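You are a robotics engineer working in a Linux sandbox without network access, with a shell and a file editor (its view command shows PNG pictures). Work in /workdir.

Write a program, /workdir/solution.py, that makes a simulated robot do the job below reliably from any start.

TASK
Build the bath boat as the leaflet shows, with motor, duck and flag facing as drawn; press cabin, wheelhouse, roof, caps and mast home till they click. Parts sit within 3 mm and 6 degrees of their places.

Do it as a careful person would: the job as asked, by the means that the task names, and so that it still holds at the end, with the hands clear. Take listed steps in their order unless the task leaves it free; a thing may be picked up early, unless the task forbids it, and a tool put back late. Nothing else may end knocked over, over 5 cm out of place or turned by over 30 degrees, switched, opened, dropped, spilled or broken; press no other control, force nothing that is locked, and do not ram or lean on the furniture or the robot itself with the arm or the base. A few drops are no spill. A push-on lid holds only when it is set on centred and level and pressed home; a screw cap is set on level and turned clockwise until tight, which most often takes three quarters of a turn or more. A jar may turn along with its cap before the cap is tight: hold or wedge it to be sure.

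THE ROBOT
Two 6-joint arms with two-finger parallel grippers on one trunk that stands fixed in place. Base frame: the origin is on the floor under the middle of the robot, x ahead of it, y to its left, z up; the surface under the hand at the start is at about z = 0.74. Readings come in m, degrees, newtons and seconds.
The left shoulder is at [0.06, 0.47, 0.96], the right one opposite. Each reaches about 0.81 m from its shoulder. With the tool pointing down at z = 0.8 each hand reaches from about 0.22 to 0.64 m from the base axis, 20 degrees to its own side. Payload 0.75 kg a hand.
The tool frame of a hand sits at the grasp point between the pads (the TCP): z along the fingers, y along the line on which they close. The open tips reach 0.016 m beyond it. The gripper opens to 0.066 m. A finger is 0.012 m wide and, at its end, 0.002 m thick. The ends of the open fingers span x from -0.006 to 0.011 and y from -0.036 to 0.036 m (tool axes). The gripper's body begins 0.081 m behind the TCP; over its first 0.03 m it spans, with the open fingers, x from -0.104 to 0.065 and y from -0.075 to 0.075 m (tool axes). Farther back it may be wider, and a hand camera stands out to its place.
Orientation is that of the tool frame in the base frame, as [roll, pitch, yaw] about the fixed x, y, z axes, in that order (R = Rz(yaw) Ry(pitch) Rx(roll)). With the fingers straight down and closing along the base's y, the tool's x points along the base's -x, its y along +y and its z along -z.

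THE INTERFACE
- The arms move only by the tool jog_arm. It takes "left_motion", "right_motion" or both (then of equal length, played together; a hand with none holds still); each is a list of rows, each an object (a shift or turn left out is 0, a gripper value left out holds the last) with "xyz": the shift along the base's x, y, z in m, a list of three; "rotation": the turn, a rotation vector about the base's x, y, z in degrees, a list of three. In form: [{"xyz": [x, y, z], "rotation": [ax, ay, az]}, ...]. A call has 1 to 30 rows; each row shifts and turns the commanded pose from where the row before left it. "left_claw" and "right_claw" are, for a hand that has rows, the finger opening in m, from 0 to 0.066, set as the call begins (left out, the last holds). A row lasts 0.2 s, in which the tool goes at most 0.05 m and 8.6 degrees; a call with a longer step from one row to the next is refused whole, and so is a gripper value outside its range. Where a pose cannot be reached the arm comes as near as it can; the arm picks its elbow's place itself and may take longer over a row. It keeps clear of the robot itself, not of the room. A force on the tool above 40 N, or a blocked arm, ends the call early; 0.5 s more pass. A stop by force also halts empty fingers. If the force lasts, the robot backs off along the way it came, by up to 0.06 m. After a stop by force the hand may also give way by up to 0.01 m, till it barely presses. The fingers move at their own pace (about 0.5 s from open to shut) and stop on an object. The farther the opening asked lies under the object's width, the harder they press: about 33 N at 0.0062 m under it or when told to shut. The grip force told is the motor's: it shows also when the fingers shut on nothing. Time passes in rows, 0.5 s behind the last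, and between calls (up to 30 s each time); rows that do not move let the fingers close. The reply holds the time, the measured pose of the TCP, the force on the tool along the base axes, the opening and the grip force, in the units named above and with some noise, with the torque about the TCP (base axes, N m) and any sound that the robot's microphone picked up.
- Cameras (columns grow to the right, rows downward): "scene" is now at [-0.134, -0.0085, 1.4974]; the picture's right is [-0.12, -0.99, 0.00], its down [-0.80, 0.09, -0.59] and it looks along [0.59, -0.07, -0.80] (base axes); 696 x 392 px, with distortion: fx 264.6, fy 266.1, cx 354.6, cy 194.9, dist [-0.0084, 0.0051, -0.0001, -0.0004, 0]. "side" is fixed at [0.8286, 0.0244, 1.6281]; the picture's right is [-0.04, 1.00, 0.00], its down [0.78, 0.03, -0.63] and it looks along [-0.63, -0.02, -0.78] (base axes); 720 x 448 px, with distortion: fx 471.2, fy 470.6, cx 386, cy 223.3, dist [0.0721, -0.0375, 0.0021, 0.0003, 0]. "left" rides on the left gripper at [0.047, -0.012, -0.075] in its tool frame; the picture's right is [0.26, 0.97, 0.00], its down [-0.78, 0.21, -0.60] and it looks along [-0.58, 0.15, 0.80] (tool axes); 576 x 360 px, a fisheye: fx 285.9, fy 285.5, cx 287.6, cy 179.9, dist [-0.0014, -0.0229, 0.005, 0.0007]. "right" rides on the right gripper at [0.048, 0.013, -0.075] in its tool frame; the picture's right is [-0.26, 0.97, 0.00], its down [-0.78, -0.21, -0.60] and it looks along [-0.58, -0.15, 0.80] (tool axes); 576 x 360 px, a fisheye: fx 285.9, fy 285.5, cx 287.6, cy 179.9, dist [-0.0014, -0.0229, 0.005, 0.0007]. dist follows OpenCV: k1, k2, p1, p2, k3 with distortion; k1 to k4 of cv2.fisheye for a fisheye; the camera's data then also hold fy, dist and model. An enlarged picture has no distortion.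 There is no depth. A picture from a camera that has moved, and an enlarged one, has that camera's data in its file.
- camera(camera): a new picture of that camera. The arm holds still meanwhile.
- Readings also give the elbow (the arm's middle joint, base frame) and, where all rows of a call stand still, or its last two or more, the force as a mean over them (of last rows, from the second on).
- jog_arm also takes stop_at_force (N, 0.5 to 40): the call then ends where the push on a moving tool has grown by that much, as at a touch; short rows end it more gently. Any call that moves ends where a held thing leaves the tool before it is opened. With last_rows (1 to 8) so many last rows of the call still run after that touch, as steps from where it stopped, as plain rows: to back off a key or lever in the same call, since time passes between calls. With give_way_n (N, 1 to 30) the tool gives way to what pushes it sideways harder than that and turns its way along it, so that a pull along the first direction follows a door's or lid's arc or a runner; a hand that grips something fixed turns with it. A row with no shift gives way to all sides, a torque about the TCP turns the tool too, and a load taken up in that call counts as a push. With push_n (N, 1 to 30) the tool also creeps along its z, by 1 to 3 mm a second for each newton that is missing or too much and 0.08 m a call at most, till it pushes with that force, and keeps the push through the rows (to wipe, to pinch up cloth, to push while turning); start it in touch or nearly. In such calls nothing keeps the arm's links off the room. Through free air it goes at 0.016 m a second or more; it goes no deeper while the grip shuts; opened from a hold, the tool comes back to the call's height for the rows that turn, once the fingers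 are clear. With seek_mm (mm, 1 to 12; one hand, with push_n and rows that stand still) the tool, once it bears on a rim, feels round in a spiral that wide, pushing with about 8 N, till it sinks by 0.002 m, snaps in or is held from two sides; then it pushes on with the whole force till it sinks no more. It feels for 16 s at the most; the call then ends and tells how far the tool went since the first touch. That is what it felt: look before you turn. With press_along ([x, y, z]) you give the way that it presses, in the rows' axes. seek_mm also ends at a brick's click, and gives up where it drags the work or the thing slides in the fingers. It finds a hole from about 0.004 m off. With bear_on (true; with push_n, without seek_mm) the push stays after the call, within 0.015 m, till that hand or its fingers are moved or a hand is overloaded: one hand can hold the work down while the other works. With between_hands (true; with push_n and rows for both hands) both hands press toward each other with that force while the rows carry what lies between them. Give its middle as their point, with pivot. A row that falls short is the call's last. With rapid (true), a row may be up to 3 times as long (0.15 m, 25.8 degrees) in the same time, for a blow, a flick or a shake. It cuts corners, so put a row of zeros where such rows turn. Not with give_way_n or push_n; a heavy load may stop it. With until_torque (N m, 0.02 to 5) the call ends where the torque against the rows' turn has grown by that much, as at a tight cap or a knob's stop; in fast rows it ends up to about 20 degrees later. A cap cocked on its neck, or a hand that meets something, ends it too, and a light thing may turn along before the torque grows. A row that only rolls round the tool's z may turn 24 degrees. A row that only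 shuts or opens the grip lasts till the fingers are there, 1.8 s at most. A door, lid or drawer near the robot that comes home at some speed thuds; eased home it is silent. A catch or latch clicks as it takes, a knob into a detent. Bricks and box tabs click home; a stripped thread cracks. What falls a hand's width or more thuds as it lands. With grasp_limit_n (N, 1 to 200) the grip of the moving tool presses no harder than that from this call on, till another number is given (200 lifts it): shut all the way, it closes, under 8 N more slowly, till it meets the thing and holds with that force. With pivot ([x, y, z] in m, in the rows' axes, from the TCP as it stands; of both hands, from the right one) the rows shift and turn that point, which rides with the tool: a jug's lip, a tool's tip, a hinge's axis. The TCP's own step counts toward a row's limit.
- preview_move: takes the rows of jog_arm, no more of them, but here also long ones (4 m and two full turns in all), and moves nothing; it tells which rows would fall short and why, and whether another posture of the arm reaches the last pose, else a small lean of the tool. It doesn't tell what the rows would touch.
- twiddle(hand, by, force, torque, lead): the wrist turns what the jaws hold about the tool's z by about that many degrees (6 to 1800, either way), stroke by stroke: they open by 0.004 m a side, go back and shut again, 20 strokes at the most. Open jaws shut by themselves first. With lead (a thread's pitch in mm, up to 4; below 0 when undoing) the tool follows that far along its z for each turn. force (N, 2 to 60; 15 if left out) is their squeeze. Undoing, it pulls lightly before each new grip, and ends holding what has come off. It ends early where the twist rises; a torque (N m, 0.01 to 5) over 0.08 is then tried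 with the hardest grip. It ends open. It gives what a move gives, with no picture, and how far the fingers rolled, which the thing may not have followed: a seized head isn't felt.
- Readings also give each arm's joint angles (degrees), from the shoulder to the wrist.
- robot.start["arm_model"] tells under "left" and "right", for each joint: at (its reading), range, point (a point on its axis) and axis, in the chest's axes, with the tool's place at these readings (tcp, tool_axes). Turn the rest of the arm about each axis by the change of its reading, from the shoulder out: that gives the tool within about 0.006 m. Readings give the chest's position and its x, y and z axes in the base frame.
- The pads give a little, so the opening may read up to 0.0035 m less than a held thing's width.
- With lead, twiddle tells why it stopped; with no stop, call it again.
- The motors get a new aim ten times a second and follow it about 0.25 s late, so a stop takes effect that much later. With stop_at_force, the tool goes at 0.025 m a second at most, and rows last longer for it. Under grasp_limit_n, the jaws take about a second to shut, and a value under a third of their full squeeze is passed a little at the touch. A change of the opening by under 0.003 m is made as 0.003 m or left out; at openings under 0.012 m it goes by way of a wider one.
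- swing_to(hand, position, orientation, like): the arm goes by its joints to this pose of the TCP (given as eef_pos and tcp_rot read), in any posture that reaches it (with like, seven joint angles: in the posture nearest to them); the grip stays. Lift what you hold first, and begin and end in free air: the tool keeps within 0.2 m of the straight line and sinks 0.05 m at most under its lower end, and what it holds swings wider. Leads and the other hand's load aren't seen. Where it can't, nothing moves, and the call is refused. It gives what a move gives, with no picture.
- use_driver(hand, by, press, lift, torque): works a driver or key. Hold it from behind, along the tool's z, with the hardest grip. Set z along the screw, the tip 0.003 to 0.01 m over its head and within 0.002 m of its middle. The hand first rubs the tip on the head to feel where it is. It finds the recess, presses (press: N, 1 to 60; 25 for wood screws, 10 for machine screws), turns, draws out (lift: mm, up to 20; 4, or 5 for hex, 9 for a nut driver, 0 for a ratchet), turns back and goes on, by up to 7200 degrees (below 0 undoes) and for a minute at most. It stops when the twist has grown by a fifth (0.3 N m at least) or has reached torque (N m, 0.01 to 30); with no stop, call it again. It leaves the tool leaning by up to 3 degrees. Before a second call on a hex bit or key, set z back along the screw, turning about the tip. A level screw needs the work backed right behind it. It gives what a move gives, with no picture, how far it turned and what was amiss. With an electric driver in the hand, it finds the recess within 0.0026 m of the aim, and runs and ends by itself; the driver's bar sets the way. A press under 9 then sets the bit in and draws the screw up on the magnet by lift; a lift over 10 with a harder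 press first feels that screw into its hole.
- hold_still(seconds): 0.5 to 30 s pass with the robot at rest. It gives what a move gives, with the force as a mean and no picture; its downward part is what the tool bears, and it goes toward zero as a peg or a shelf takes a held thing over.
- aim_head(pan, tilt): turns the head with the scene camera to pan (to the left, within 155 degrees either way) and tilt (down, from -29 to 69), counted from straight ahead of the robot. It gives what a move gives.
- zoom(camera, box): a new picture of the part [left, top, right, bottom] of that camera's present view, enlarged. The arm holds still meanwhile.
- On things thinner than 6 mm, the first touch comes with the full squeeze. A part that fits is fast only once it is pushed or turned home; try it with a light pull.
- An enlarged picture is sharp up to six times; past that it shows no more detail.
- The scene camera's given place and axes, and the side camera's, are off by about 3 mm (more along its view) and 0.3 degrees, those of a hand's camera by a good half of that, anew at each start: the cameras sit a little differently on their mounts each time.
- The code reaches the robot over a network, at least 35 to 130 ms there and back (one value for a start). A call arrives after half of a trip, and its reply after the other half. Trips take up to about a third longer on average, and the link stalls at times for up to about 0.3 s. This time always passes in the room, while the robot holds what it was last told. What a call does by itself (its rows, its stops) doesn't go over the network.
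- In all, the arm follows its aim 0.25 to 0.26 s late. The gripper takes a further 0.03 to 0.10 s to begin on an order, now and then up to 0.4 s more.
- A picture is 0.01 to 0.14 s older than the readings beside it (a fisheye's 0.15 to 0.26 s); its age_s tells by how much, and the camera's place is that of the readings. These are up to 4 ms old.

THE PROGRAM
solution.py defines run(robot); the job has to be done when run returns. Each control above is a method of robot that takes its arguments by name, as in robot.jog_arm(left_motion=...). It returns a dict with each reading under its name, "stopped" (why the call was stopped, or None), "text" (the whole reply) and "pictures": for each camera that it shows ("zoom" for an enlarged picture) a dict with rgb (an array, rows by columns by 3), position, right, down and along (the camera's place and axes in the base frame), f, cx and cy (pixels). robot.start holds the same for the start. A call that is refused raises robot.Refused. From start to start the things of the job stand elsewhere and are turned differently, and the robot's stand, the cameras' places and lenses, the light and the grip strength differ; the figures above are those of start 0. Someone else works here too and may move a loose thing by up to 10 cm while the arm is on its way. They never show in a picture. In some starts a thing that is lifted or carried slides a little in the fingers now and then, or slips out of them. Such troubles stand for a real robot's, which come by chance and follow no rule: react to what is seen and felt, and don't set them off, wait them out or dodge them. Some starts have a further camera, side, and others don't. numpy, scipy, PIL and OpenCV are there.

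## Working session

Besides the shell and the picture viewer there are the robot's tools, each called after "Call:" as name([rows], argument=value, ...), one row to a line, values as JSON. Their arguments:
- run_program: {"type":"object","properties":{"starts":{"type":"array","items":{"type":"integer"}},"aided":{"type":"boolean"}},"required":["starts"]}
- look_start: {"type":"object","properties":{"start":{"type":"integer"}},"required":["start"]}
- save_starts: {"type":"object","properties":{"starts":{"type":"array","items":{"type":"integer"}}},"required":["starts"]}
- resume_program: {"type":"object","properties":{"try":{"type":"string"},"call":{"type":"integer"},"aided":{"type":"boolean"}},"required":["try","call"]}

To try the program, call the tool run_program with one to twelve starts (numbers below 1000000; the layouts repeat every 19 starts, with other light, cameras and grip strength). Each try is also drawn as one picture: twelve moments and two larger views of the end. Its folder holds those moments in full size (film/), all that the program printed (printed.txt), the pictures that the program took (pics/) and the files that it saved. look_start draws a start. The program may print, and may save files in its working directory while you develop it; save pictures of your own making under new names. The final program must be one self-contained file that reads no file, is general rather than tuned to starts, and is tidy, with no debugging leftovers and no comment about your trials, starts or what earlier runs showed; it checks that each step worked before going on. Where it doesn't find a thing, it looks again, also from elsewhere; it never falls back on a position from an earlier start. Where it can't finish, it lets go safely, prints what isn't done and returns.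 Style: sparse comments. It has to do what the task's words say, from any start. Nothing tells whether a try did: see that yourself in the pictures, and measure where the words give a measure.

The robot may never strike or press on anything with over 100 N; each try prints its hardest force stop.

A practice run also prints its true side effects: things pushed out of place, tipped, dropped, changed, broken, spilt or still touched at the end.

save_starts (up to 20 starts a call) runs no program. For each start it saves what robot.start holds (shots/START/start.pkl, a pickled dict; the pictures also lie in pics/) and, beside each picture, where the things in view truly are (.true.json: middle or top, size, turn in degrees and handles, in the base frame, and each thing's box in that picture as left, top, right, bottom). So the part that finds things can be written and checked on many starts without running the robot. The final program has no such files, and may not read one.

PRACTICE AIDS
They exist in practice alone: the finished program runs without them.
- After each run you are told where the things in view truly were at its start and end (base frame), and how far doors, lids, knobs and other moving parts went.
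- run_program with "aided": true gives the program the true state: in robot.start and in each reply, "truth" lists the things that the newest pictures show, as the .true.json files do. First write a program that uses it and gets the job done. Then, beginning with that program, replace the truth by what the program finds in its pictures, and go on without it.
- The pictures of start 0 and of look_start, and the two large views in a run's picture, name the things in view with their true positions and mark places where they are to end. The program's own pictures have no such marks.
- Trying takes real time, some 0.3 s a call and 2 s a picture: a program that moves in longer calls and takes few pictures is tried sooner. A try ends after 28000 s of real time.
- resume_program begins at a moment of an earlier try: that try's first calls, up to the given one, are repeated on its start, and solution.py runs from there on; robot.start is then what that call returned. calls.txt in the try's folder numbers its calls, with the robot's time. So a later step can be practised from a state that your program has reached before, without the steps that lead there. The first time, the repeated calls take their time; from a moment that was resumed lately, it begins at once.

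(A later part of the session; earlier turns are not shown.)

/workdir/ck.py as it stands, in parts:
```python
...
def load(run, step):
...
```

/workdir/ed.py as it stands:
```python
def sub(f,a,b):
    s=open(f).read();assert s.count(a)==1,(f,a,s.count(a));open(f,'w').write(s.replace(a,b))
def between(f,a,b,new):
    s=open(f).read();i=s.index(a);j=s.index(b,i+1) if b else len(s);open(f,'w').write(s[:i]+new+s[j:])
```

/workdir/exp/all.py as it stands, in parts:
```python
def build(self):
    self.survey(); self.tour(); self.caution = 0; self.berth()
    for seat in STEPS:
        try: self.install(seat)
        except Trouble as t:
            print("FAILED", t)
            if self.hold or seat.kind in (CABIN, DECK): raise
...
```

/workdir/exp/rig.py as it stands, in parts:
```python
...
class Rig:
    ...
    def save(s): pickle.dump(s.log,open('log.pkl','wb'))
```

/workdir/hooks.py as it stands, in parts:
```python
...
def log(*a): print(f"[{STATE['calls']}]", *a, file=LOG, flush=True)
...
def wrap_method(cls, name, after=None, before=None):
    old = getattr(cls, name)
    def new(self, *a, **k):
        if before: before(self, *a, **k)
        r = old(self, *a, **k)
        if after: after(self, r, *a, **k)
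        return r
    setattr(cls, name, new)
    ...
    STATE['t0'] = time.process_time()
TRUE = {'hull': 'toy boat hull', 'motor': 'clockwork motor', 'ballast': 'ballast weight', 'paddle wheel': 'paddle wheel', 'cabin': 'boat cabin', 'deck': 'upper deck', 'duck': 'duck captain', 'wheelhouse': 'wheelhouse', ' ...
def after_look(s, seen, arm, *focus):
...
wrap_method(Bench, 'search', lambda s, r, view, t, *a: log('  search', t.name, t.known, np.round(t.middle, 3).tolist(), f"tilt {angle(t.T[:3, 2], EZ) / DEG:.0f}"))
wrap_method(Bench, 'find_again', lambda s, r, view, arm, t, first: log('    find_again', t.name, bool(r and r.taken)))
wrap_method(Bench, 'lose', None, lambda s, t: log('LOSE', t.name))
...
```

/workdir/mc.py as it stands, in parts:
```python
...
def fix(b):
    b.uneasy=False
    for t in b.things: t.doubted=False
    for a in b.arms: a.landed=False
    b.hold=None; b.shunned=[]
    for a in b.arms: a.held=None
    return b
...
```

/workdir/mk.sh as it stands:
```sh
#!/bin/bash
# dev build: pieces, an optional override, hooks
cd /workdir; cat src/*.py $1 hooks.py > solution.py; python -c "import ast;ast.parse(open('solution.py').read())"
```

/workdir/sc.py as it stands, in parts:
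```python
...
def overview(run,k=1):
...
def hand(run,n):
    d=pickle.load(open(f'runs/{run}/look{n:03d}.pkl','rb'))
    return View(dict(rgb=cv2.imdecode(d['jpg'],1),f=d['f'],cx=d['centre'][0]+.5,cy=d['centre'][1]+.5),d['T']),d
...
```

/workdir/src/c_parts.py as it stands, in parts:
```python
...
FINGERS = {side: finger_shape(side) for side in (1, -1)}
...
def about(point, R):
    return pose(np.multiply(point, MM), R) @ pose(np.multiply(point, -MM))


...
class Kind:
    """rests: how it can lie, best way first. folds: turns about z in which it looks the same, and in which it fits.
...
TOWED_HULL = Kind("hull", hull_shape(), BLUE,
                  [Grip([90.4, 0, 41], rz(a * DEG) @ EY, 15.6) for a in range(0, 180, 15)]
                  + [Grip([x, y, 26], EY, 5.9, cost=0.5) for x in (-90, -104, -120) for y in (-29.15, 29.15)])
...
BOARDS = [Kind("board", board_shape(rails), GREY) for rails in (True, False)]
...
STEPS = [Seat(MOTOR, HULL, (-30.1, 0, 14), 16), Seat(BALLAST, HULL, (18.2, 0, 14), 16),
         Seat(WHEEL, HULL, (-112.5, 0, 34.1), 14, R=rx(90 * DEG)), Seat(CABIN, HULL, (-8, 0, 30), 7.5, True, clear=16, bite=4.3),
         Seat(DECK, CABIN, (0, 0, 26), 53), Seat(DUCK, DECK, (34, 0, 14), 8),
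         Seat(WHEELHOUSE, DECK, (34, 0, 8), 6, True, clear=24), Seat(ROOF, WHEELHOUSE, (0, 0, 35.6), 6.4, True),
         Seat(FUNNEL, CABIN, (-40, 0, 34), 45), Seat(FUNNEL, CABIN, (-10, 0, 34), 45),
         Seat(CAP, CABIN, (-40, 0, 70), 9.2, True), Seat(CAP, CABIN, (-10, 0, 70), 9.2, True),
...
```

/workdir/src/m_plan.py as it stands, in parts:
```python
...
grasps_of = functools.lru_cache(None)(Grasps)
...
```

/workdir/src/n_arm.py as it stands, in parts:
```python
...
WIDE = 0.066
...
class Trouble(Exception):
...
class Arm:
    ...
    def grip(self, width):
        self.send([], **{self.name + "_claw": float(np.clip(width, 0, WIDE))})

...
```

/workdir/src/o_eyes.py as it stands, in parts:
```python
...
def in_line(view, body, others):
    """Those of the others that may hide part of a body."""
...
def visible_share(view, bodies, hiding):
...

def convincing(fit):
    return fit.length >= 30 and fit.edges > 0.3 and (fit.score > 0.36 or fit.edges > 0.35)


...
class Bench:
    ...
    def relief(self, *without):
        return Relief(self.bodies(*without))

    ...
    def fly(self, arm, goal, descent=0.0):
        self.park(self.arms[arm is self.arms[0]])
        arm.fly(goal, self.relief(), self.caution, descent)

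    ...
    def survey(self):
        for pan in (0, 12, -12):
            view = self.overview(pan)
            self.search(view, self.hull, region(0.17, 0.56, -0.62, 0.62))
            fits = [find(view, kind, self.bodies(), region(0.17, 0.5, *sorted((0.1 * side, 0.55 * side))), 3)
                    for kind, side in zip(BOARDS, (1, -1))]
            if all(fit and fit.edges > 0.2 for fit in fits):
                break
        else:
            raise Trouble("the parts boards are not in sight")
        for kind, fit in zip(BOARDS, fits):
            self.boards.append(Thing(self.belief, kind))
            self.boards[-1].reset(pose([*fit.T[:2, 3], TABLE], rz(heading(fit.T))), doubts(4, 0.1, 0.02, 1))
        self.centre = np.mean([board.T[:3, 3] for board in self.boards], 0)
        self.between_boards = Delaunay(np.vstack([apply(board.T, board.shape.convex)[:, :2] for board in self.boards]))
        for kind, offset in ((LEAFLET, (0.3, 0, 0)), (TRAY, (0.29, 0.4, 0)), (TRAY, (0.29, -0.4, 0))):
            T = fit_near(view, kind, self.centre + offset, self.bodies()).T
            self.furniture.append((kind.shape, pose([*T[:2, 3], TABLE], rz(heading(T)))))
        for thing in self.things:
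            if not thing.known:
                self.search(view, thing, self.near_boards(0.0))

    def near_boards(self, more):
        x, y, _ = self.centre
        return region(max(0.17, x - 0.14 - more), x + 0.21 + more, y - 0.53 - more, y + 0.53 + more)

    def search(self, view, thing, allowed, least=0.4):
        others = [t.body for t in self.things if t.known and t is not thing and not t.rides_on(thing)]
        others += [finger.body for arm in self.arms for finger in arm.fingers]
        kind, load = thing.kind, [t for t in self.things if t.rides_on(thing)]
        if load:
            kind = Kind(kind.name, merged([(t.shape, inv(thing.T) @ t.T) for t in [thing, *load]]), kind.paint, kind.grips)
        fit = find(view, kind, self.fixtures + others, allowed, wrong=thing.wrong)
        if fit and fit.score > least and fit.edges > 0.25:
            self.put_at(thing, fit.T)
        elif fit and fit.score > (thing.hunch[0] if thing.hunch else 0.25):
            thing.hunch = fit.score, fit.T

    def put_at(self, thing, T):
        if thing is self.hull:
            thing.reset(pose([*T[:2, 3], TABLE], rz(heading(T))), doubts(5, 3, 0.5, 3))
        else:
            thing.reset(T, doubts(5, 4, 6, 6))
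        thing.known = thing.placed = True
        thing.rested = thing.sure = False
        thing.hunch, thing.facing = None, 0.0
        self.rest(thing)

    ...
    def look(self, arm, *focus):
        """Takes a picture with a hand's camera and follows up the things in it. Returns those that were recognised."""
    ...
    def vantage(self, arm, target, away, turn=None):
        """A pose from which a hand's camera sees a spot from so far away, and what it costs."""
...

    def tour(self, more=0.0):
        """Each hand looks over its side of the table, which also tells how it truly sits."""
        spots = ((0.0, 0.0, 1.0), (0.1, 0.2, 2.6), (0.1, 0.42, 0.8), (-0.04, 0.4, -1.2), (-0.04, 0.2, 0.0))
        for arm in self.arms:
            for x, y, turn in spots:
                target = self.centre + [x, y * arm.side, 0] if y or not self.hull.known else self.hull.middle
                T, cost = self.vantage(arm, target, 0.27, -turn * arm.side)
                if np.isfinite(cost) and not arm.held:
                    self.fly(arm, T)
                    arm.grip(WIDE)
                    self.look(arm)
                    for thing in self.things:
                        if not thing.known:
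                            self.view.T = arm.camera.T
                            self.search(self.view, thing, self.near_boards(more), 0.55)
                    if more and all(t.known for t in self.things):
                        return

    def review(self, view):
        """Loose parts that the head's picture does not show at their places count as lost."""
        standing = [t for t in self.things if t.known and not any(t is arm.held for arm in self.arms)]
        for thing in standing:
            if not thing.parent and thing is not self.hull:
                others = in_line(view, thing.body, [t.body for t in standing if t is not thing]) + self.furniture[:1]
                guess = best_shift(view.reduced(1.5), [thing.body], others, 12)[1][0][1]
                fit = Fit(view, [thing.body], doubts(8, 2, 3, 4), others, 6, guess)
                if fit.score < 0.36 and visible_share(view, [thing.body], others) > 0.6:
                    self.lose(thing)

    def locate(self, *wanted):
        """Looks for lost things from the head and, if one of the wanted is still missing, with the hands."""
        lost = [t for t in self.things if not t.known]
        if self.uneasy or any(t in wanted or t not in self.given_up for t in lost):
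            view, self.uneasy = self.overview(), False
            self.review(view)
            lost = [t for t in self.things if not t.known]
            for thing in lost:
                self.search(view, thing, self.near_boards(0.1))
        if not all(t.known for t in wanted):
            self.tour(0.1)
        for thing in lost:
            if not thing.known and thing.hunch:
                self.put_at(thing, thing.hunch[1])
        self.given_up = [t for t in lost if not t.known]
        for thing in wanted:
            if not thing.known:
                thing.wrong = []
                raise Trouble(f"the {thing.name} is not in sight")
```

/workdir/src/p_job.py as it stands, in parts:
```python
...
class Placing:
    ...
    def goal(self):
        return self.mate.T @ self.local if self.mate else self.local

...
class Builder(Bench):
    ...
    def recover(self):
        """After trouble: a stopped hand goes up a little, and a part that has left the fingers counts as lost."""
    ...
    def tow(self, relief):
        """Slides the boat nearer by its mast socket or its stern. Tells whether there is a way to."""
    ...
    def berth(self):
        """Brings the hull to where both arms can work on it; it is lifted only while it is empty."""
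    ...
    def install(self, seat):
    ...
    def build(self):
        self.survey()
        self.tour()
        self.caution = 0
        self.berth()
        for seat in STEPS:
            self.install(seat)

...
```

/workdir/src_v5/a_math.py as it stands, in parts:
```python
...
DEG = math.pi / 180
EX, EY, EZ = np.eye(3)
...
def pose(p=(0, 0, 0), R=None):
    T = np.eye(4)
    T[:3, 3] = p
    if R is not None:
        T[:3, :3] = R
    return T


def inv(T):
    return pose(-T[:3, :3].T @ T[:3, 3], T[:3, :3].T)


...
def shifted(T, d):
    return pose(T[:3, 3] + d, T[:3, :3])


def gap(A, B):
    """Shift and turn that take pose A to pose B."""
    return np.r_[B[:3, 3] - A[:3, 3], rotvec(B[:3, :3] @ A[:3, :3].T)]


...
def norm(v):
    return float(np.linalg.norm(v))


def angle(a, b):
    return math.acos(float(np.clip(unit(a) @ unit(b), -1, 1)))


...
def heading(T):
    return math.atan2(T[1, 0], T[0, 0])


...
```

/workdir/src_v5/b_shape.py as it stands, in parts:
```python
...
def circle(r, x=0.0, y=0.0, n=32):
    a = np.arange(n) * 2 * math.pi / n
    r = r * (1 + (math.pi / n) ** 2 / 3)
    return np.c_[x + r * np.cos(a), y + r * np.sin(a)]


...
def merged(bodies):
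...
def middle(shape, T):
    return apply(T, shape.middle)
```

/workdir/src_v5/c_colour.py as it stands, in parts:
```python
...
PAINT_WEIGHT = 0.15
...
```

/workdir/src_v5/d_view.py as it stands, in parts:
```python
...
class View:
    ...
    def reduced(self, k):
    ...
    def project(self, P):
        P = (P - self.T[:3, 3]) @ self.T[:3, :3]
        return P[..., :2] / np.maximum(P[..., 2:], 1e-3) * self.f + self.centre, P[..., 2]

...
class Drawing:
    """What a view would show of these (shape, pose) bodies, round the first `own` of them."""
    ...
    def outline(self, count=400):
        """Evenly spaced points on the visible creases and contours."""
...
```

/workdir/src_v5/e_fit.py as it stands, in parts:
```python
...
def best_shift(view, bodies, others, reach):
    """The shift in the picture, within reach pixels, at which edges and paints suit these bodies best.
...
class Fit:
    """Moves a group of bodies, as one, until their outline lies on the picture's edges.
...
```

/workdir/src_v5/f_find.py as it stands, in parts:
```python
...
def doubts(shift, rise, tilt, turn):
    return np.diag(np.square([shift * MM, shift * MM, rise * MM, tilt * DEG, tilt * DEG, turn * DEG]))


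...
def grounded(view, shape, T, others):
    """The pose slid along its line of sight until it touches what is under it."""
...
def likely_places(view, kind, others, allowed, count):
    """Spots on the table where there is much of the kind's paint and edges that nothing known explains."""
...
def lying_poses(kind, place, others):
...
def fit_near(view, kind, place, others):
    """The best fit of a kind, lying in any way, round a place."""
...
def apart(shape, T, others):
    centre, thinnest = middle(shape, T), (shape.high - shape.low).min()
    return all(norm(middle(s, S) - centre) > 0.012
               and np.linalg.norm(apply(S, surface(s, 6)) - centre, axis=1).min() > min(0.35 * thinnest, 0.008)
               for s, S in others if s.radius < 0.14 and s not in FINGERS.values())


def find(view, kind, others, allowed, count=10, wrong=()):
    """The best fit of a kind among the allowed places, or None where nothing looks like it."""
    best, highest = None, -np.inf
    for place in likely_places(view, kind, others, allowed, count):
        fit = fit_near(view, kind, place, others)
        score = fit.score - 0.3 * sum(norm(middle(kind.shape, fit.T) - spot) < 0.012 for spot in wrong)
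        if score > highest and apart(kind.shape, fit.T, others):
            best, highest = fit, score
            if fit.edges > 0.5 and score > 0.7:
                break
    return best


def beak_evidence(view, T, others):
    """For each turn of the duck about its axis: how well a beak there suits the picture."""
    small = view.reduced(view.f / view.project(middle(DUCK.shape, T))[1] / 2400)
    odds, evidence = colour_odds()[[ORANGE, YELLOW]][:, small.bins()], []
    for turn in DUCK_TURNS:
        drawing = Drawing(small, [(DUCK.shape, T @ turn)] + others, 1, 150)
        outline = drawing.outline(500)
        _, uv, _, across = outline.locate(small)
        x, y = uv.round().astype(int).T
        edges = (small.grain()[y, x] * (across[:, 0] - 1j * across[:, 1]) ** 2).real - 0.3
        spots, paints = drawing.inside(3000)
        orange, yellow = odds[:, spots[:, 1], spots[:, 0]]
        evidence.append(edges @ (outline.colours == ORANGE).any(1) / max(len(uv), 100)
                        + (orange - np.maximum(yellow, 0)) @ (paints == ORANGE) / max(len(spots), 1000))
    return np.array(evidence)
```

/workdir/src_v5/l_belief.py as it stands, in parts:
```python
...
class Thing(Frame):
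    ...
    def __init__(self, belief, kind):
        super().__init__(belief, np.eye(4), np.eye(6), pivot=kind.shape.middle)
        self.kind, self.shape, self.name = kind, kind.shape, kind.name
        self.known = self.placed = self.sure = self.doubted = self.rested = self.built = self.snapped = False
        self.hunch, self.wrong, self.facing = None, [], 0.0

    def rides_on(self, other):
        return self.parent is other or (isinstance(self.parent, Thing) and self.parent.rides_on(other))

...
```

```bash
cd /workdir && export OMP_NUM_THREADS=1 OPENBLAS_NUM_THREADS=1 && cat > sw2.py <<'E'
from sc import *
run='030_start48'
b=fix(load(run,0)); _,d=hand(run,10)
for t,(n,T,k,_) in zip(b.things,d['things']): t.local=T
t=b.things[-1]; bodies=b.fixtures+[u.body for u in b.things if u is not t and u.known]
for n in (3,4):
    v,d=hand(run,n); others=bodies+[(FINGERS[s],d['tool']@pose(s*d['width']/2*EY)) for s in (1,-1)]
    for p in likely_places(v,t.kind,others,b.near_boards(.1),14):
        f=fit_near(v,t.kind,p,others); print(n,p,middle(t.shape,f.T),f'{f.score:.2f} {f.edges:.2f} {f.paint:.2f}',apart(t.shape,f.T,others))
E
python sw2.py; cat src/c_colour.py | cut -c1-150
```

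```text
3 [0.47 0.48 0.76] [0.46 0.48 0.75] 0.22 0.19 0.24 True
3 [0.35 0.35 0.76] [0.33 0.35 0.76] 0.16 0.17 -0.10 False
3 [0.34 0.41 0.76] [0.33 0.41 0.76] 0.18 0.23 -0.34 False
3 [0.51 0.3  0.76] [0.51 0.31 0.76] 0.30 0.15 1.00 True
3 [0.63 0.63 0.76] [0.65 0.64 0.75] 0.29 0.23 0.42 True
3 [0.69 0.24 0.76] [0.68 0.22 0.75] 0.23 0.21 0.18 True
3 [0.55 0.63 0.76] [0.58 0.64 0.75] 0.31 0.27 0.31 True
3 [0.52 0.63 0.76] [0.52 0.64 0.75] 0.30 0.25 0.34 True
3 [0.46 0.63 0.76] [0.46 0.64 0.75] 0.39 0.34 0.37 True
3 [0.45 0.63 0.76] [0.46 0.64 0.75] 0.40 0.35 0.36 True
3 [0.5  0.63 0.76] [0.52 0.64 0.75] 0.34 0.28 0.34 True
3 [0.49 0.34 0.76] [0.5  0.32 0.76] 0.31 0.17 0.95 True
3 [0.47 0.43 0.76] [0.49 0.44 0.76] 0.32 0.24 0.55 True
4 [0.25 0.39 0.76] [0.24 0.39 0.75] 0.44 0.22 1.47 True
4 [0.25 0.31 0.76] [0.24 0.32 0.75] 0.43 0.29 0.88 True
4 [0.46 0.48 0.76] [0.47 0.48 0.75] 0.52 0.47 0.36 True
4 [0.38 0.27 0.76] [0.36 0.27 0.76] 0.55 0.35 1.35 True
4 [0.23 0.34 0.76] [0.24 0.36 0.75] 0.51 0.29 1.50 True
4 [0.48 0.28 0.76] [0.49 0.27 0.77] 0.50 0.29 1.38 False
4 [0.51 0.32 0.76] [0.52 0.33 0.76] 0.15 0.31 -1.05 False
4 [0.35 0.27 0.76] [0.37 0.27 0.76] 0.53 0.33 1.36 False
4 [0.32 0.3  0.76] [0.33 0.31 0.76] 0.16 0.24 -0.54 False
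4 [0.3  0.3  0.76] [0.29 0.29 0.76] 0.28 0.26 0.08 True
4 [0.5  0.28 0.76] [0.49 0.27 0.76] 0.47 0.28 1.26 False
4 [0.39 0.37 0.76] [0.4  0.39 0.76] 0.40 0.37 0.25 False
4 [0.4  0.37 0.76] [0.39 0.37 0.76] 0.30 0.25 0.36 True
4 [0.38 0.45 0.76] [0.38 0.45 0.76] 0.27 0.24 0.16 True


# ---------------------------------------------------------------- colours

# Red, green, blue in plain light; log gloss; spread of brightness; share in deep shade.
PAINTS = {
    BLUE: (59, 101, 161, -3.6, 0.45, 0.4), GREEN: (68, 129, 61, -4.1, 0.45, 0.35),
    RED: (155, 37, 24, -4.2, 0.5, 0.5), WHITE: (202, 183, 160, -3.6, 0.5, 0.3),
    BROWN: (124, 77, 53, -4.8, 0.45, 0.2), YELLOW: (177, 127, 9, -4.3, 0.45, 0.5),
    ORANGE: (191, 96, 20, -4.0, 0.42, 0.5), BLACK: (46, 41, 37, -5.0, 0.8, 0.25),
    STEEL: (125, 115, 105, -3.6, 0.9, 0.15), NAVY: (38, 57, 73, -4.8, 0.45, 0.3),
    WOOD: (168, 122, 78, -5.5, 0.45, 0.12), GREY: (126, 116, 106, -3.9, 0.42, 0.12),
    HAND: (34, 29, 24, -6.5, 0.65, 0.45)}
BINS = 48
PAINT_WEIGHT = 0.15


def exposure_gain(rgb):
    r, g, b = rgb[::7, ::7].reshape(-1, 3).T + 1.0
    wood = (r > 1.1 * g) & (r < 1.6 * g) & (g > 1.3 * b) & (g < 1.9 * b) & (g > 70)
    return float(np.clip(130 / np.percentile(g[wood], 70), 0.55, 1.4)) if wood.mean() > 0.1 else 1.0


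def colour_bin(rgb):
    i = (np.sqrt(np.clip(rgb, 0, 255) / 255) * (BINS - 1) + 0.5).astype(np.int32)
    return (i[..., 0] * BINS + i[..., 1]) * BINS + i[..., 2]


@functools.lru_cache(None)
def colour_odds():
    """For each paint and pixel colour: log odds of that paint against the usual background."""
    chance = np.random.default_rng(1)
    n, u = chance.normal(size=(60000, 6)), chance.random((60000, 3))
    density = []
    for *rgb, gloss, wide, deep in PAINTS.values():
        shade = np.clip(1 - u[:, 0] / deep, 0, 1)
        warm = 0.6 * deep * u[:, 1] ** 3 + 0.4 * shade * u[:, 2] + 0.11 * n[:, 4]
        light = np.exp((wide * n[:, 0] - 3.5 * shade ** 2)[:, None] + 0.055 * n[:, 1:4] + np.outer(warm, [1, 0, -1.15]))
        glare = np.outer(np.exp(np.minimum(gloss + 1.3 * n[:, 5], -0.3)), [1.2, 1, 0.85])
        seen = 255 * np.minimum(((np.array(rgb) / 255) ** 2.2 + glare) * light, 1) ** (1 / 2.2)
        counts = np.bincount(colour_bin(seen), minlength=BINS ** 3).reshape(BINS, BINS, BINS) / len(n)
        density.append((0.9 * gaussian_filter(counts, 0.7) + 0.1 * gaussian_filter(counts, 2.0)).ravel() + 1e-7)
    density = np.array(density)
    density[STEEL] = 0.72 * density[STEEL] + 0.24 * density[WOOD] + 0.04 * density[BLUE]
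    usual = 0.3 * density[WOOD] + 0.3 * density[GREY] + 0.4 * density.mean(0) + 1e-6
    odds = np.clip(np.log(density / usual), -4, 2.5)
    return np.vstack([odds, np.zeros(BINS ** 3)]).astype(np.float32)


def colour_agreement(view, line, colours):
    """How well the paints expected on the two sides suit an edge at each place of these lines."""
    bins = colour_bin(view.sample(view.smooth, line))
    odds = colour_odds()
    before, after = bins[:, :-6], bins[:, 6:]
    a, b = colours.T[:, :, None]
    right = odds[a, before] + odds[b, after]
    spill = np.where(a == b, 0, np.maximum(odds[a, after] - odds[b, after], 0)
                     + np.maximum(odds[b, before] - odds[a, before], 0))
    return 0.12 + 0.88 / (1 + np.exp(-1.2 * (np.minimum(right, 1.0) + 2.0 - 1.3 * spill)))
```

```bash
cd /workdir && export OMP_NUM_THREADS=1 OPENBLAS_NUM_THREADS=1 && cat > sw3.py <<'E'
from sc import *
run='030_start48'
b=fix(load(run,0)); _,d=hand(run,10)
for t,(n,T,k,_) in zip(b.things,d['things']): t.local=T
t=b.things[-1]; bodies=b.fixtures+[u.body for u in b.things if u is not t and u.known]
v,d=hand(run,3); others=bodies+[(FINGERS[s],d['tool']@pose(s*d['width']/2*EY)) for s in (1,-1)]
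p=likely_places(v,t.kind,others,b.near_boards(.1),14)[0]
shape=t.shape; radius = shape.radius * v.f / v.project(p)[1]; small=v.reduced(radius/20); print(radius,small.f/v.f)
g=sorted((best_shift(small, [(shape, T)], [], 19) for T in lying_poses(t.kind, p, others)), key=lambda g: -g[0])
ims=[]
def draw(T):
    im=v.rgb.copy(); o=Drawing(v,[(shape,T)],1,200).outline(150); c=v.project(p)[0].astype(int)
    for q in v.project(o.P)[0]: cv2.circle(im,(int(q[0]),int(q[1])),0,(255,0,0),-1)
    return cv2.resize(im[c[1]-45:c[1]+45,c[0]-45:c[0]+45],None,fx=3,fy=3)
rows=[]
for s,B in g[:6]:
    f=Fit(v,[(shape,grounded(v,shape,B[0][1],others))],doubts(20,2,15,15),[],3*v.f/small.f+3,count=200)
    print(round(s,2),round(heading(B[0][1])/DEG),round(f.edges,2),round(f.paint,2)); rows.append(np.vstack([draw(B[0][1]),draw(f.T)]))
Image.fromarray(np.hstack(rows)).save('t.png')
E
python sw3.py; sed -n 55,112p src/e_fit.py
```

```text
26.227536786489335 0.7071067811865475
0.64 -153 0.26 0.25
0.61 -153 0.21 0.2
0.53 -146 0.38 0.29
0.53 -146 0.45 0.3
0.5 -146 0.19 0.24
0.49 -120 0.19 0.24
class Fit:
    """Moves a group of bodies, as one, until their outline lies on the picture's edges.

    doubt is how far off they may be: a covariance of three shifts and three turns about the first one's middle."""

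    def __init__(self, view, bodies, doubt, others=(), reach=8, guess=None, count=300):
        self.start, self.others = bodies, list(others)
        self.pivot = middle(*bodies[0])
        self.prior = np.linalg.inv(doubt)
        self.change, self.information = np.zeros(6), np.zeros((6, 6))
        self.edges, self.paint, self.length = 0.0, -4.0, 0
        if guess is not None:
            shape, T = bodies[0]
            self.change = np.r_[middle(shape, guess) - self.pivot, gap(T, guess)[3:]]
        rounds = [(view.reduced(k), 5, count // 2) for k in (8, 4, 4, 2) if reach > 3.5 * k]
        rounds += [(view, r, count) for r in (6, 3)[reach < 5:]]
        if all(self.step(*r) for r in rounds):
            spots, paints = self.drawing.inside(1500)
            self.paint = float(colour_odds()[paints, view.bins()[spots[:, 1], spots[:, 0]]].mean())

    @property
    def score(self):
        return self.edges + PAINT_WEIGHT * self.paint

    @property
    def bodies(self):
        M = pose(self.pivot + self.change[:3], rot(self.change[3:])) @ pose(-self.pivot)
        return [(s, M @ T) for s, T in self.start]

    @property
    def T(self):
        return self.bodies[0][1]

    def step(self, view, reach, count):
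        self.drawing = Drawing(view, self.bodies + self.others, len(self.start), 130 if reach > 4 else 260)
        self.outline = o = self.drawing.outline(count)
        self.length = len(o.P)
        if self.length < 12:
            self.edges = 0.0
            return False
        P, uv, z, across = o.locate(view)
        offset, weight = edge_candidates(view, uv, across, reach, o.colours)
        J = sensitivity(view, P, uv, z, across, self.pivot + self.change[:3])
        trust = np.where(o.alone.all(1), 1.0, 0.5) * min(1.0, 60 / len(P))
        x = np.zeros(6)
        for blur in np.geomspace(reach * 0.55, max(0.6, reach * 0.13), 9):
            near = weight * np.exp(-0.5 * ((offset - (J @ x)[:, None]) / blur) ** 2)
            total = near.sum(1) + 1e-9
            target = (near * offset).sum(1) / total
            w = trust * total / (total + 0.12) / blur ** 2
            self.information = J.T @ (J * w[:, None])
            x = np.linalg.solve(self.information + self.prior, J.T @ (w * target) - self.prior @ self.change)
        self.change = np.r_[self.change[:3] + x[:3], rotvec(rot(x[3:]) @ rot(self.change[3:]))]
        self.J, self.weights, self.residual = J, w, target - J @ x
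        matched = (weight * np.exp(-0.5 * ((offset - (J @ x)[:, None]) / 0.9) ** 2)).max(1)
        plain = np.where(o.colours[:, 0] == o.colours[:, 1], 0.5, 1.0) * trust
        self.edges = float(matched @ plain / plain.sum())
        return True
```

View /workdir/t.png

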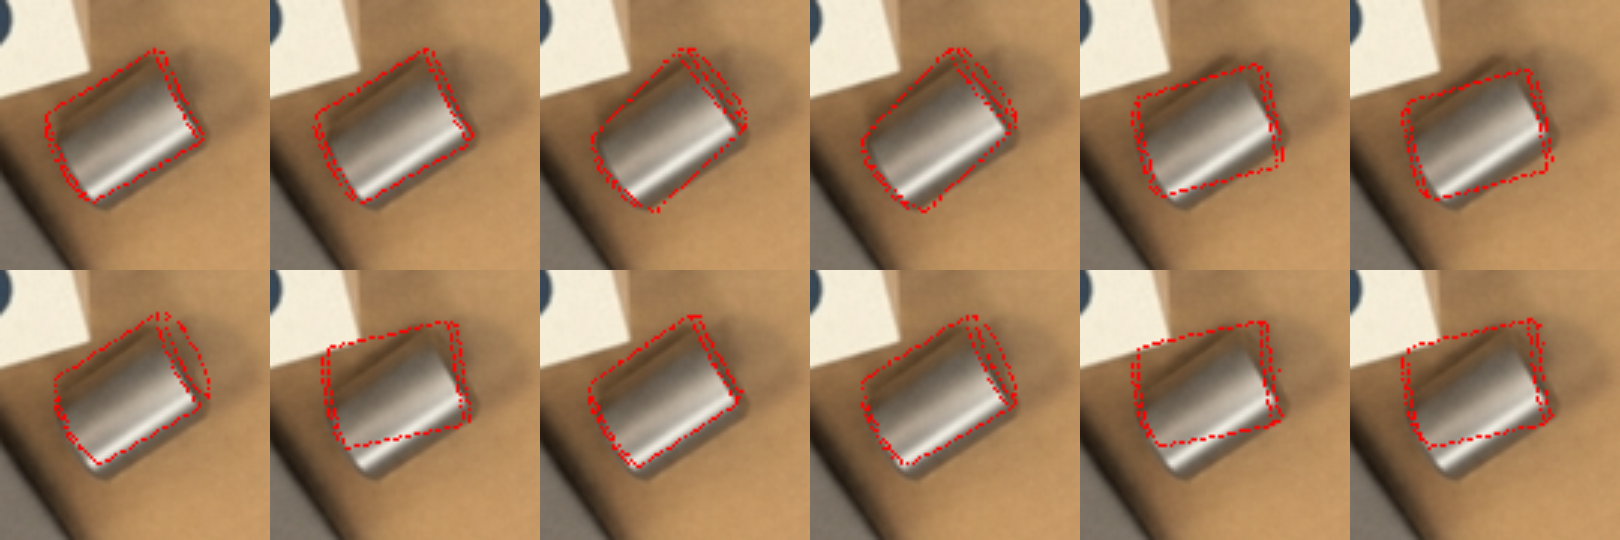

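```bash
cd /workdir && export OMP_NUM_THREADS=1 OPENBLAS_NUM_THREADS=1 && python - <<'E'
from ed import *
between('src/f_find.py','def find(view','def beak_evidence','''def mistakes(shape, T, wrong):
    return sum(norm(middle(shape, T) - spot) < 0.012 for spot in wrong)


def find(view, kind, others, allowed, count=10, wrong=()):
    """Fits of a kind among the allowed places, best first. wrong: spots where it was taken to be before."""
    def rank(fit):
        return fit.score - 0.3 * mistakes(kind.shape, fit.T, wrong)

    fits = []
    for place in likely_places(view, kind, others, allowed, count):
        fit = fit_near(view, kind, place, others)
        if apart(kind.shape, fit.T, others):
            fits.append(fit)
            if fit.edges > 0.5 and rank(fit) > 0.7:
                break
    return sorted(fits, key=rank, reverse=True)


''')
f='src/o_eyes.py'
sub(f,'''def convincing(fit):''','''def support(body, views, standing):
    """How well a body suits all the pictures that would show it; each comes with the fingers that are in it."""
    merits = []
    for view, fingers in views:
        others = in_line(view, body, standing + fingers)
        if (not fingers or norm(middle(*body) - view.T[:3, 3]) < 0.4) and visible_share(view, [body], others) > 0.6:
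            guess = best_shift(view.reduced(1.5), [body], others, 12)[1][0][1]
            fit = Fit(view, [body], doubts(6, 3, 5, 8), others, 6, guess)
            merits.append(fit.edges + PAINT_WEIGHT * min(fit.paint, 0.5) - 0.4)
    return sum(merits) / (len(merits) + 1) - 0.1 * (not merits)


def convincing(fit):''')
sub(f,'''            if all(fit and fit.edges > 0.2 for fit in fits):
''','''            if all(found and found[0].edges > 0.2 for found in fits):
''')
sub(f,'for kind, fit in zip(BOARDS, fits):','for kind, (fit, *_) in zip(BOARDS, fits):')
sub(f,'''                self.search(view, thing, self.near_boards(0.0))
''','''                self.search(view, thing, self.near_boards(0.0))
        self.tour(view, 0.03)
''')
between(f,'    def search(self','    def put_at(','''    def sought(self, thing):
        """What to look for, which is a thing with all that it carries, and the other things that stand about."""
        kind, load = thing.kind, [t for t in self.things if t.rides_on(thing)]
        if load:
            kind = Kind(kind.name, merged([(t.shape, inv(thing.T) @ t.T) for t in [thing, *load]]), kind.paint, kind.grips)
        return kind, [t.body for t in self.things if t.known and t is not thing and t not in load]

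    def search(self, view, thing, allowed):
        kind, standing = self.sought(thing)
        fingers = [finger.body for arm in self.arms for finger in arm.fingers]
        for fit in find(view, kind, self.fixtures + standing + fingers, allowed, wrong=thing.wrong)[:1]:
            if fit.score > 0.4 and fit.edges > 0.25:
                self.put_at(thing, fit.T)

    def weigh(self, views, thing, allowed):
        """Puts a thing where several pictures agree best that it is."""
        kind, standing = self.sought(thing)
        poses = [fit.T for view, fingers in views
                 for fit in find(view, kind, self.fixtures + standing + fingers, allowed)[:3] if fit.edges > 0.25]
        if thing.known:
            poses = [thing.T] + [T for T in poses if norm(middle(thing.shape, T) - thing.middle) > 0.015]
        supports = [support((kind.shape, T), views, standing + self.furniture[:1])
                    - 0.08 * mistakes(kind.shape, T, thing.wrong) for T in poses]
        if poses and max(supports) > (max(supports[0] + 0.03, 0) if thing.known else -0.05):
            self.put_at(thing, poses[np.argmax(supports)])

''')
sub(f,'''        thing.hunch, thing.facing = None, 0.0
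''','''        thing.facing = 0.0
''')
sub('src/l_belief.py','self.hunch, self.wrong, self.facing = None, [], 0.0','self.wrong, self.facing = [], 0.0')
between(f,'    def tour(self','    def review(','''    def tour(self, overview, more):
        """Each hand looks over its side of the table, which tells how it truly sits and settles doubtful things."""
        spots = ((0.0, 0.0, 1.0), (0.1, 0.2, 2.6), (0.1, 0.42, 0.8), (-0.04, 0.4, -1.2), (-0.04, 0.2, 0.0))
        views, seen = [(overview, [])], []
        for arm, (x, y, turn) in itertools.product(self.arms, spots):
            target = self.centre + [x, y * arm.side, 0] if y or not self.hull.known else self.hull.middle
            T, cost = self.vantage(arm, target, 0.27, -turn * arm.side)
            if np.isfinite(cost) and not arm.held:
                self.fly(arm, T)
                arm.grip(WIDE)
                seen += self.look(arm)
                self.view.T = arm.camera.T
                views.append((self.view, [finger.body for finger in arm.fingers]))
        for thing in self.things:
            if not (thing.known and (thing.parent or thing.sure or (seen.count(thing) > 1 and not thing.wrong))):
                self.weigh(views, thing, self.near_boards(more))

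''')
between(f,'    def locate(self',None,'''    def locate(self, *wanted):
        """Looks for lost things from the head and, where one of the wanted stays in doubt, with the hands."""
        if self.uneasy or any(not t.known and (t in wanted or t not in self.given_up) for t in self.things):
            view, self.uneasy = self.overview(), False
            self.review(view)
            lost = [t for t in self.things if not t.known]
            for thing in lost:
                self.search(view, thing, self.near_boards(0.1))
            if any(t in lost and (t.wrong or not t.known) for t in wanted):
                self.tour(view, 0.1)
        self.given_up = [t for t in self.things if not t.known]
        for thing in wanted:
            if not thing.known:
                thing.wrong = []
                raise Trouble(f"the {thing.name} is not in sight")
''')
sub('src/p_job.py','''        self.survey()
        self.tour()
''','''        self.survey()
''')
sub('exp/all.py','self.tour(); ','')
sub('hooks.py',"wrap_method(Bench, 'find_again'","""wrap_method(Bench, 'weigh', lambda s, r, view, t, *a: log('  weigh', t.name, t.known, np.round(t.middle, 3).tolist(), f"tilt {angle(t.T[:3, 2], EZ) / DEG:.0f}"), lambda s, view, t, *a: log('  before', t.name, t.known, np.round(t.middle, 3).tolist()))
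wrap_method(Bench, 'find_again'""")
E
cat > sw4.py <<'E'
from sc import *
for run in sys.argv[1:]:
    run=run.replace('runs/','')
    b=fix(load(run,0)); _,d=hand(run,10)
    for t,(n,T,k,_) in zip(b.things,d['things']): t.local=T
    views=[(overview(run),[])]; truth=[]
    for n in range(1,11):
        v,d=hand(run,n); views.append((v,[(FINGERS[s],d['tool']@pose(s*d['width']/2*EY)) for s in (1,-1)])); truth+=d['truth'] or []
    row=[]
    for i,tn in ((14,'ballast weight'),(11,'wheelhouse'),(10,'flag mast'),(0,'toy boat hull'),(9,'duck captain')):
        t=b.things[i]; c=[u['centre'] for u in truth if u['name']==tn]; c=c[0] if c else t.middle
        old=t.local; t0=time.time(); t.known=False; b.weigh(views,t,b.near_boards(.1))
        row.append(f"{t.name} {t.known} {norm((t.middle-c)[:2])*1000:.0f}mm {norm(gap(old,t.T)[3:])/DEG:.0f}° {time.time()-t0:.0f}s"); t.local=old; t.known=True
    print(run,' | '.join(row),flush=True)
E
(timeout 570 python sw4.py runs/030_start48 runs/029_start4[3-7] > sa.log 2>&1 &) ; timeout 570 python sw4.py runs/029_start49 runs/029_start5* > sb.log 2>&1; sleep 5; cat sa.log sb.log
```

```text
030_start48 ballast True 6mm 74° 11s | wheelhouse True 6mm 0° 6s | mast True 7mm 1° 8s | hull True 5mm 0° 3s | duck True 7mm 1° 3s
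029_start43 ballast True 4mm 15° 9s | wheelhouse True 6mm 0° 5s | mast True 6mm 2° 9s | hull True 9mm 1° 2s | duck True 10mm 142° 8s
029_start44 ballast True 3mm 1° 9s | wheelhouse True 6mm 0° 3s | mast True 12mm 2° 6s | hull True 5mm 1° 3s | duck True 6mm 0° 2s
029_start45 ballast True 8mm 7° 8s | wheelhouse True 7mm 0° 4s | mast True 10mm 6° 6s | hull True 7mm 1° 3s | duck True 6mm 80° 3s
029_start46 ballast True 3mm 5° 10s | wheelhouse True 4mm 0° 4s | mast True 2mm 2° 6s | hull True 2mm 1° 3s | duck True 4mm 1° 4s
029_start49 ballast True 5mm 13° 10s | wheelhouse True 5mm 3° 4s | mast True 8mm 2° 7s | hull True 5mm 0° 2s | duck True 5mm 60° 4s
029_start50 ballast True 5mm 11° 11s | wheelhouse True 5mm 0° 3s | mast True 3mm 0° 6s | hull True 5mm 0° 2s | duck True 6mm 0° 2s
029_start51 ballast True 1mm 0° 8s | wheelhouse True 3mm 2° 3s | mast True 1mm 6° 5s | hull True 1mm 0° 2s | duck True 2mm 0° 6s
029_start52 ballast True 7mm 0° 9s | wheelhouse True 6mm 1° 4s | mast True 5mm 46° 3s | hull True 3mm 0° 3s | duck True 6mm 54° 4s
029_start53 ballast True 6mm 6° 9s | wheelhouse True 6mm 0° 3s | mast True 5mm 12° 6s | hull True 7mm 0° 3s | duck True 7mm 131° 5s
029_start54 ballast True 3mm 5° 8s | wheelhouse True 3mm 1° 3s | mast True 5mm 2° 5s | hull True 2mm 0° 3s | duck True 5mm 1° 1s
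```

```bash
cd /workdir && for r in runs/019_start* runs/020_start* runs/029_start*; do echo $r $(grep -m1 "= hull at" $r/log.txt | sed 's/.*true//'); done | sed 's/runs\///' | awk '{print}' | head -40 | column -c 200; cat > exp/tow.py <<'E'
def build(self):
    self.survey(); self.caution = 0
    g = grasps_of(TOWED_HULL); base = g.cost.copy()
    global slides
    old = slides
    for thin, back in ((True, False), (False, True), (False, False)):
        g.cost = base + 3 * ((g.width < 0.01) != thin)
        slides = old if not back else lambda hull, relief: ([shifted(hull, [0.52 - hull[0, 3], 0, 0])], np.array([0.1]))
        for _ in range(2):
            try:
                self.locate(self.hull); before = self.hull.middle
                print('tow', self.tow(self.relief(self.hull)), self.move and self.move.width, before.round(3), self.hull.middle.round(3), self.move and self.move.goal[:2, 3].round(3))
                if norm(before - self.hull.middle) > 0.02: break
            except Trouble as t:
                print('trouble', t); self.recover()
    self.berth()
    for seat in STEPS[:2]: self.install(seat)
Builder.build=build
E
./mk.sh exp/tow.py
```

```text
bash: column: command not found
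```

```bash
cd /workdir && for r in runs/019_start* runs/020_start* ; do echo -n "${r: -2} $(grep -m1 "= hull at" $r/log.txt | sed 's/.*true//' | cut -c1-32) | "; done
```

```text
19  [0.431, -0.016, 0.763] 97.0 0 | 20  [0.501, -0.048, 0.763] 120.0 0 | 21  [0.435, -0.126, 0.763] 162.0 0 | 22  [0.402, 0.033, 0.763] -105.0 0 | 23  [0.423, -0.094, 0.763] -150.0 0 | 24  [0.452, 0.014, 0.763] -126.0 0 | 25  [0.406, 0.029, 0.763] 105.0 0 | 26  [0.373, 0.024, 0.763] -85.0 0 | 27  [0.415, 0.067, 0.763] 110.0 0 | 28  [0.415, -0.034, 0.763] -9.0 0 | 29  [0.464, 0.044, 0.763] 115.0 0 | 30  [0.409, -0.047, 0.763] 171.0 0 | 31  [0.466, 0.024, 0.763] 101.0 0 | 32  [0.34, -0.08, 0.763] -104.0 0 | 33  [0.407, -0.09, 0.763] 78.0 0 | 34  [0.339, 0.019, 0.763] 158.0 0 | 35  [0.426, -0.117, 0.763] 74.0 0 | 36  | 37  [0.426, -0.05, 0.763] -124.0 0 | 38  [0.431, -0.016, 0.763] 97.0 0 | 39  [0.501, -0.048, 0.763] 120.0 0 | 40  [0.435, -0.126, 0.763] 162.0 0 | 41  [0.471, 0.051, 0.763] -104.0 0 | 42  | 
```

Call:
run_program(starts=[48,20,22], aided=true)

```text
start 48: the program ran to its end; ended at 578 s after 333 calls; force stops 0; side effects: none; picture: runs/031_start48/film.png
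truly, at the start (base frame, m): toy boat hull middle [0.464, 0.044, 0.763], turned 115.0 degrees; ballast weight middle [0.471, 0.479, 0.751], turned 4.0 degrees; clockwork motor middle [0.527, 0.336, 0.764], turned -66.0 degrees; paddle wheel middle [0.51, 0.248, 0.775], turned 101.0 degrees; upper deck middle [0.316, 0.364, 0.759], turned -88.0 degrees; duck captain middle [0.447, 0.237, 0.761], turned 141.0 degrees; boat funnel middle [0.347, -0.325, 0.766], turned -1.0 degrees; boat funnel middle [0.515, -0.432, 0.751], turned -179.0 degrees; toy life ring middle [0.443, -0.152, 0.751], turned -177.0 degrees; boat cabin middle [0.389, 0.442, 0.776], turned -105.0 degrees; wheelhouse middle [0.362, 0.239, 0.765], turned 93.0 degrees; wheelhouse roof middle [0.43, -0.408, 0.755], turned 43.0 degrees; funnel cap middle [0.384, -0.232, 0.754], turned 117.0 degrees; funnel cap middle [0.526, -0.279, 0.754], turned -128.0 degrees; flag mast middle [0.404, -0.335, 0.754], turned 17.0 degrees; boat parts board middle [0.412, 0.321, 0.747], turned -88.0 degrees
truly, at the end (base frame, m): toy boat hull middle [0.336, -0.003, 0.763], turned -90.0 degrees; ballast weight middle [0.336, -0.021, 0.769], turned 32.0 degrees; clockwork motor middle [0.337, 0.027, 0.77], turned -90.0 degrees; paddle wheel middle [0.513, 0.234, 0.775], turned 101.0 degrees; upper deck middle [0.316, 0.364, 0.759], turned -88.0 degrees; duck captain middle [0.447, 0.237, 0.761], turned 141.0 degrees; boat funnel middle [0.347, -0.325, 0.766], turned -1.0 degrees; boat funnel middle [0.515, -0.432, 0.751], turned -179.0 degrees; toy life ring middle [0.443, -0.152, 0.751], turned -177.0 degrees; boat cabin middle [0.389, 0.442, 0.776], turned -105.0 degrees; wheelhouse middle [0.362, 0.239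, 0.765], turned 94.0 degrees; wheelhouse roof middle [0.43, -0.408, 0.755], turned 43.0 degrees; funnel cap middle [0.384, -0.232, 0.754], turned 117.0 degrees; funnel cap middle [0.526, -0.279, 0.754], turned -128.0 degrees; flag mast middle [0.404, -0.335, 0.754], turned 17.0 degrees; boat parts board middle [0.412, 0.321, 0.747], turned -88.0 degrees
trouble the hull is not where it was
tow True 0.0156 [0.55 0.05 0.76] [0.42 0.02 0.76] [0.42 0.01]
tow True 0.0156 [0.42 0.02 0.76] [0.52 0.02 0.76] [0.52 0.02]
tow True 0.0156 [0.52 0.02 0.76] [0.39 0.02 0.76] [0.38 0.02]
done 2 calls 333 looks 51 real 532s cpu 74s

start 20: the program ran to its end; ended at 625 s after 354 calls; force stops 0; side effects: none; picture: runs/031_start20/film.png
truly, at the start (base frame, m): toy boat hull middle [0.501, -0.048, 0.763], turned 120.0 degrees; ballast weight middle [0.445, 0.139, 0.751], turned 173.0 degrees; clockwork motor middle [0.562, 0.182, 0.752], turned 64.0 degrees; paddle wheel middle [0.53, 0.287, 0.775], turned 56.0 degrees; upper deck middle [0.329, 0.348, 0.759], turned -97.0 degrees; duck captain middle [0.451, 0.22, 0.761], turned 68.0 degrees; boat funnel middle [0.423, -0.225, 0.766], turned -109.0 degrees; boat funnel middle [0.531, -0.359, 0.766], turned 65.0 degrees; toy life ring middle [0.357, -0.217, 0.75], turned -98.0 degrees; boat cabin middle [0.418, 0.338, 0.787], turned -97.0 degrees; wheelhouse middle [0.334, 0.179, 0.765], turned -86.0 degrees; wheelhouse roof middle [0.448, -0.451, 0.755], turned -137.0 degrees; funnel cap middle [0.508, -0.304, 0.754], turned 3.0 degrees; funnel cap middle [0.565, -0.416, 0.752], turned 109.0 degrees; flag mast middle [0.46, -0.339, 0.754], turned 117.0 degrees; boat parts board middle [0.418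, 0.293, 0.747], turned -97.0 degrees
truly, at the end (base frame, m): toy boat hull middle [0.331, -0.018, 0.763], turned -91.0 degrees; ballast weight middle [0.331, -0.037, 0.769], turned 28.0 degrees; clockwork motor middle [0.331, 0.012, 0.77], turned -91.0 degrees; paddle wheel middle [0.561, 0.31, 0.773], turned 123.0 degrees; upper deck middle [0.329, 0.348, 0.759], turned -97.0 degrees; duck captain middle [0.493, 0.259, 0.761], turned 65.0 degrees; boat funnel middle [0.423, -0.225, 0.766], turned -109.0 degrees; boat funnel middle [0.531, -0.359, 0.766], turned 65.0 degrees; toy life ring middle [0.357, -0.217, 0.75], turned -98.0 degrees; boat cabin middle [0.418, 0.338, 0.787], turned -97.0 degrees; wheelhouse middle [0.334, 0.179, 0.765], turned -86.0 degrees; wheelhouse roof middle [0.448, -0.451, 0.755], turned -137.0 degrees; funnel cap middle [0.508, -0.304, 0.754], turned 3.0 degrees; funnel cap middle [0.565, -0.416, 0.752], turned 109.0 degrees; flag mast middle [0.46, -0.339, 0.754], turned 117.0 degrees; boat trim board middle [0.418, -0.347, 0.752], turned -86.0 degrees
tow True 0.005900000000000001 [ 0.5  -0.05  0.76] [ 0.37 -0.01  0.76] [ 0.37 -0.01]
tow True 0.0156 [ 0.37 -0.01  0.76] [ 0.52 -0.01  0.76] [ 0.52 -0.01]
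tow True 0.0156 [ 0.52 -0.01  0.76] [ 0.38 -0.01  0.76] [ 0.38 -0.01]
done 2 calls 354 looks 51 real 557s cpu 52s

start 22: the program ran to its end; ended at 513 s after 288 calls; force stops 0; side effects: none; picture: runs/031_start22/film.png
truly, at the start (base frame, m): toy boat hull middle [0.471, 0.05, 0.763], turned -104.0 degrees; ballast weight middle [0.394, 0.329, 0.763], turned -93.0 degrees; clockwork motor middle [0.461, 0.479, 0.756], turned -90.0 degrees; paddle wheel middle [0.478, 0.307, 0.775], turned -129.0 degrees; upper deck middle [0.285, 0.37, 0.759], turned -90.0 degrees; duck captain middle [0.398, 0.267, 0.761], turned -80.0 degrees; boat funnel middle [0.397, -0.345, 0.766], turned -21.0 degrees; boat funnel middle [0.409, -0.151, 0.758], turned 2.0 degrees; toy life ring middle [0.365, -0.395, 0.753], turned -68.0 degrees; boat cabin middle [0.376, 0.443, 0.776], turned -89.0 degrees; wheelhouse middle [0.32, 0.195, 0.764], turned -90.0 degrees; wheelhouse roof middle [0.481, -0.214, 0.755], turned 126.0 degrees; funnel cap middle [0.321, -0.206, 0.754], turned -12.0 degrees; funnel cap middle [0.436, -0.417, 0.754], turned -89.0 degrees; flag mast middle [0.511, -0.33, 0.76], turned 103.0 degrees; boat parts board middle [0.38, 0.325, 0.747], turned -90.0 degrees
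truly, at the end (base frame, m): toy boat hull middle [0.297, 0.0, 0.763], turned -90.0 degrees; ballast weight middle [0.296, -0.019, 0.769], turned 82.0 degrees; clockwork motor middle [0.297, 0.03, 0.77], turned -91.0 degrees; paddle wheel middle [0.469, 0.296, 0.775], turned -129.0 degrees; upper deck middle [0.285, 0.37, 0.759], turned -90.0 degrees; duck captain middle [0.398, 0.267, 0.761], turned -80.0 degrees; boat funnel middle [0.397, -0.345, 0.766], turned -21.0 degrees; boat funnel middle [0.409, -0.151, 0.758], turned 2.0 degrees; toy life ring middle [0.365, -0.395, 0.753], turned -68.0 degrees; boat cabin middle [0.376, 0.443, 0.776], turned -89.0 degrees; wheelhouse middle [0.32, 0.195, 0.764], turned -90.0 degrees; wheelhouse roof middle [0.481, -0.214, 0.755], turned 126.0 degrees; funnel cap middle [0.321, -0.206, 0.754], turned -12.0 degrees; funnel cap middle [0.436, -0.417, 0.754], turned -89.0 degrees; flag mast middle [0.511, -0.33, 0.76], turned 103.0 degrees; boat parts board middle [0.38, 0.325, 0.747], turned -90.0 degrees
tow True 0.005900000000000001 [0.47 0.05 0.76] [ 0.38 -0.01  0.76] [ 0.38 -0.01]
tow True 0.0156 [ 0.38 -0.01  0.76] [ 0.52 -0.01  0.76] [ 0.52 -0.01]
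tow True 0.0156 [ 0.52 -0.01  0.76] [ 0.38 -0.01  0.76] [ 0.38 -0.01]
done 2 calls 288 looks 40 real 450s cpu 41s
```

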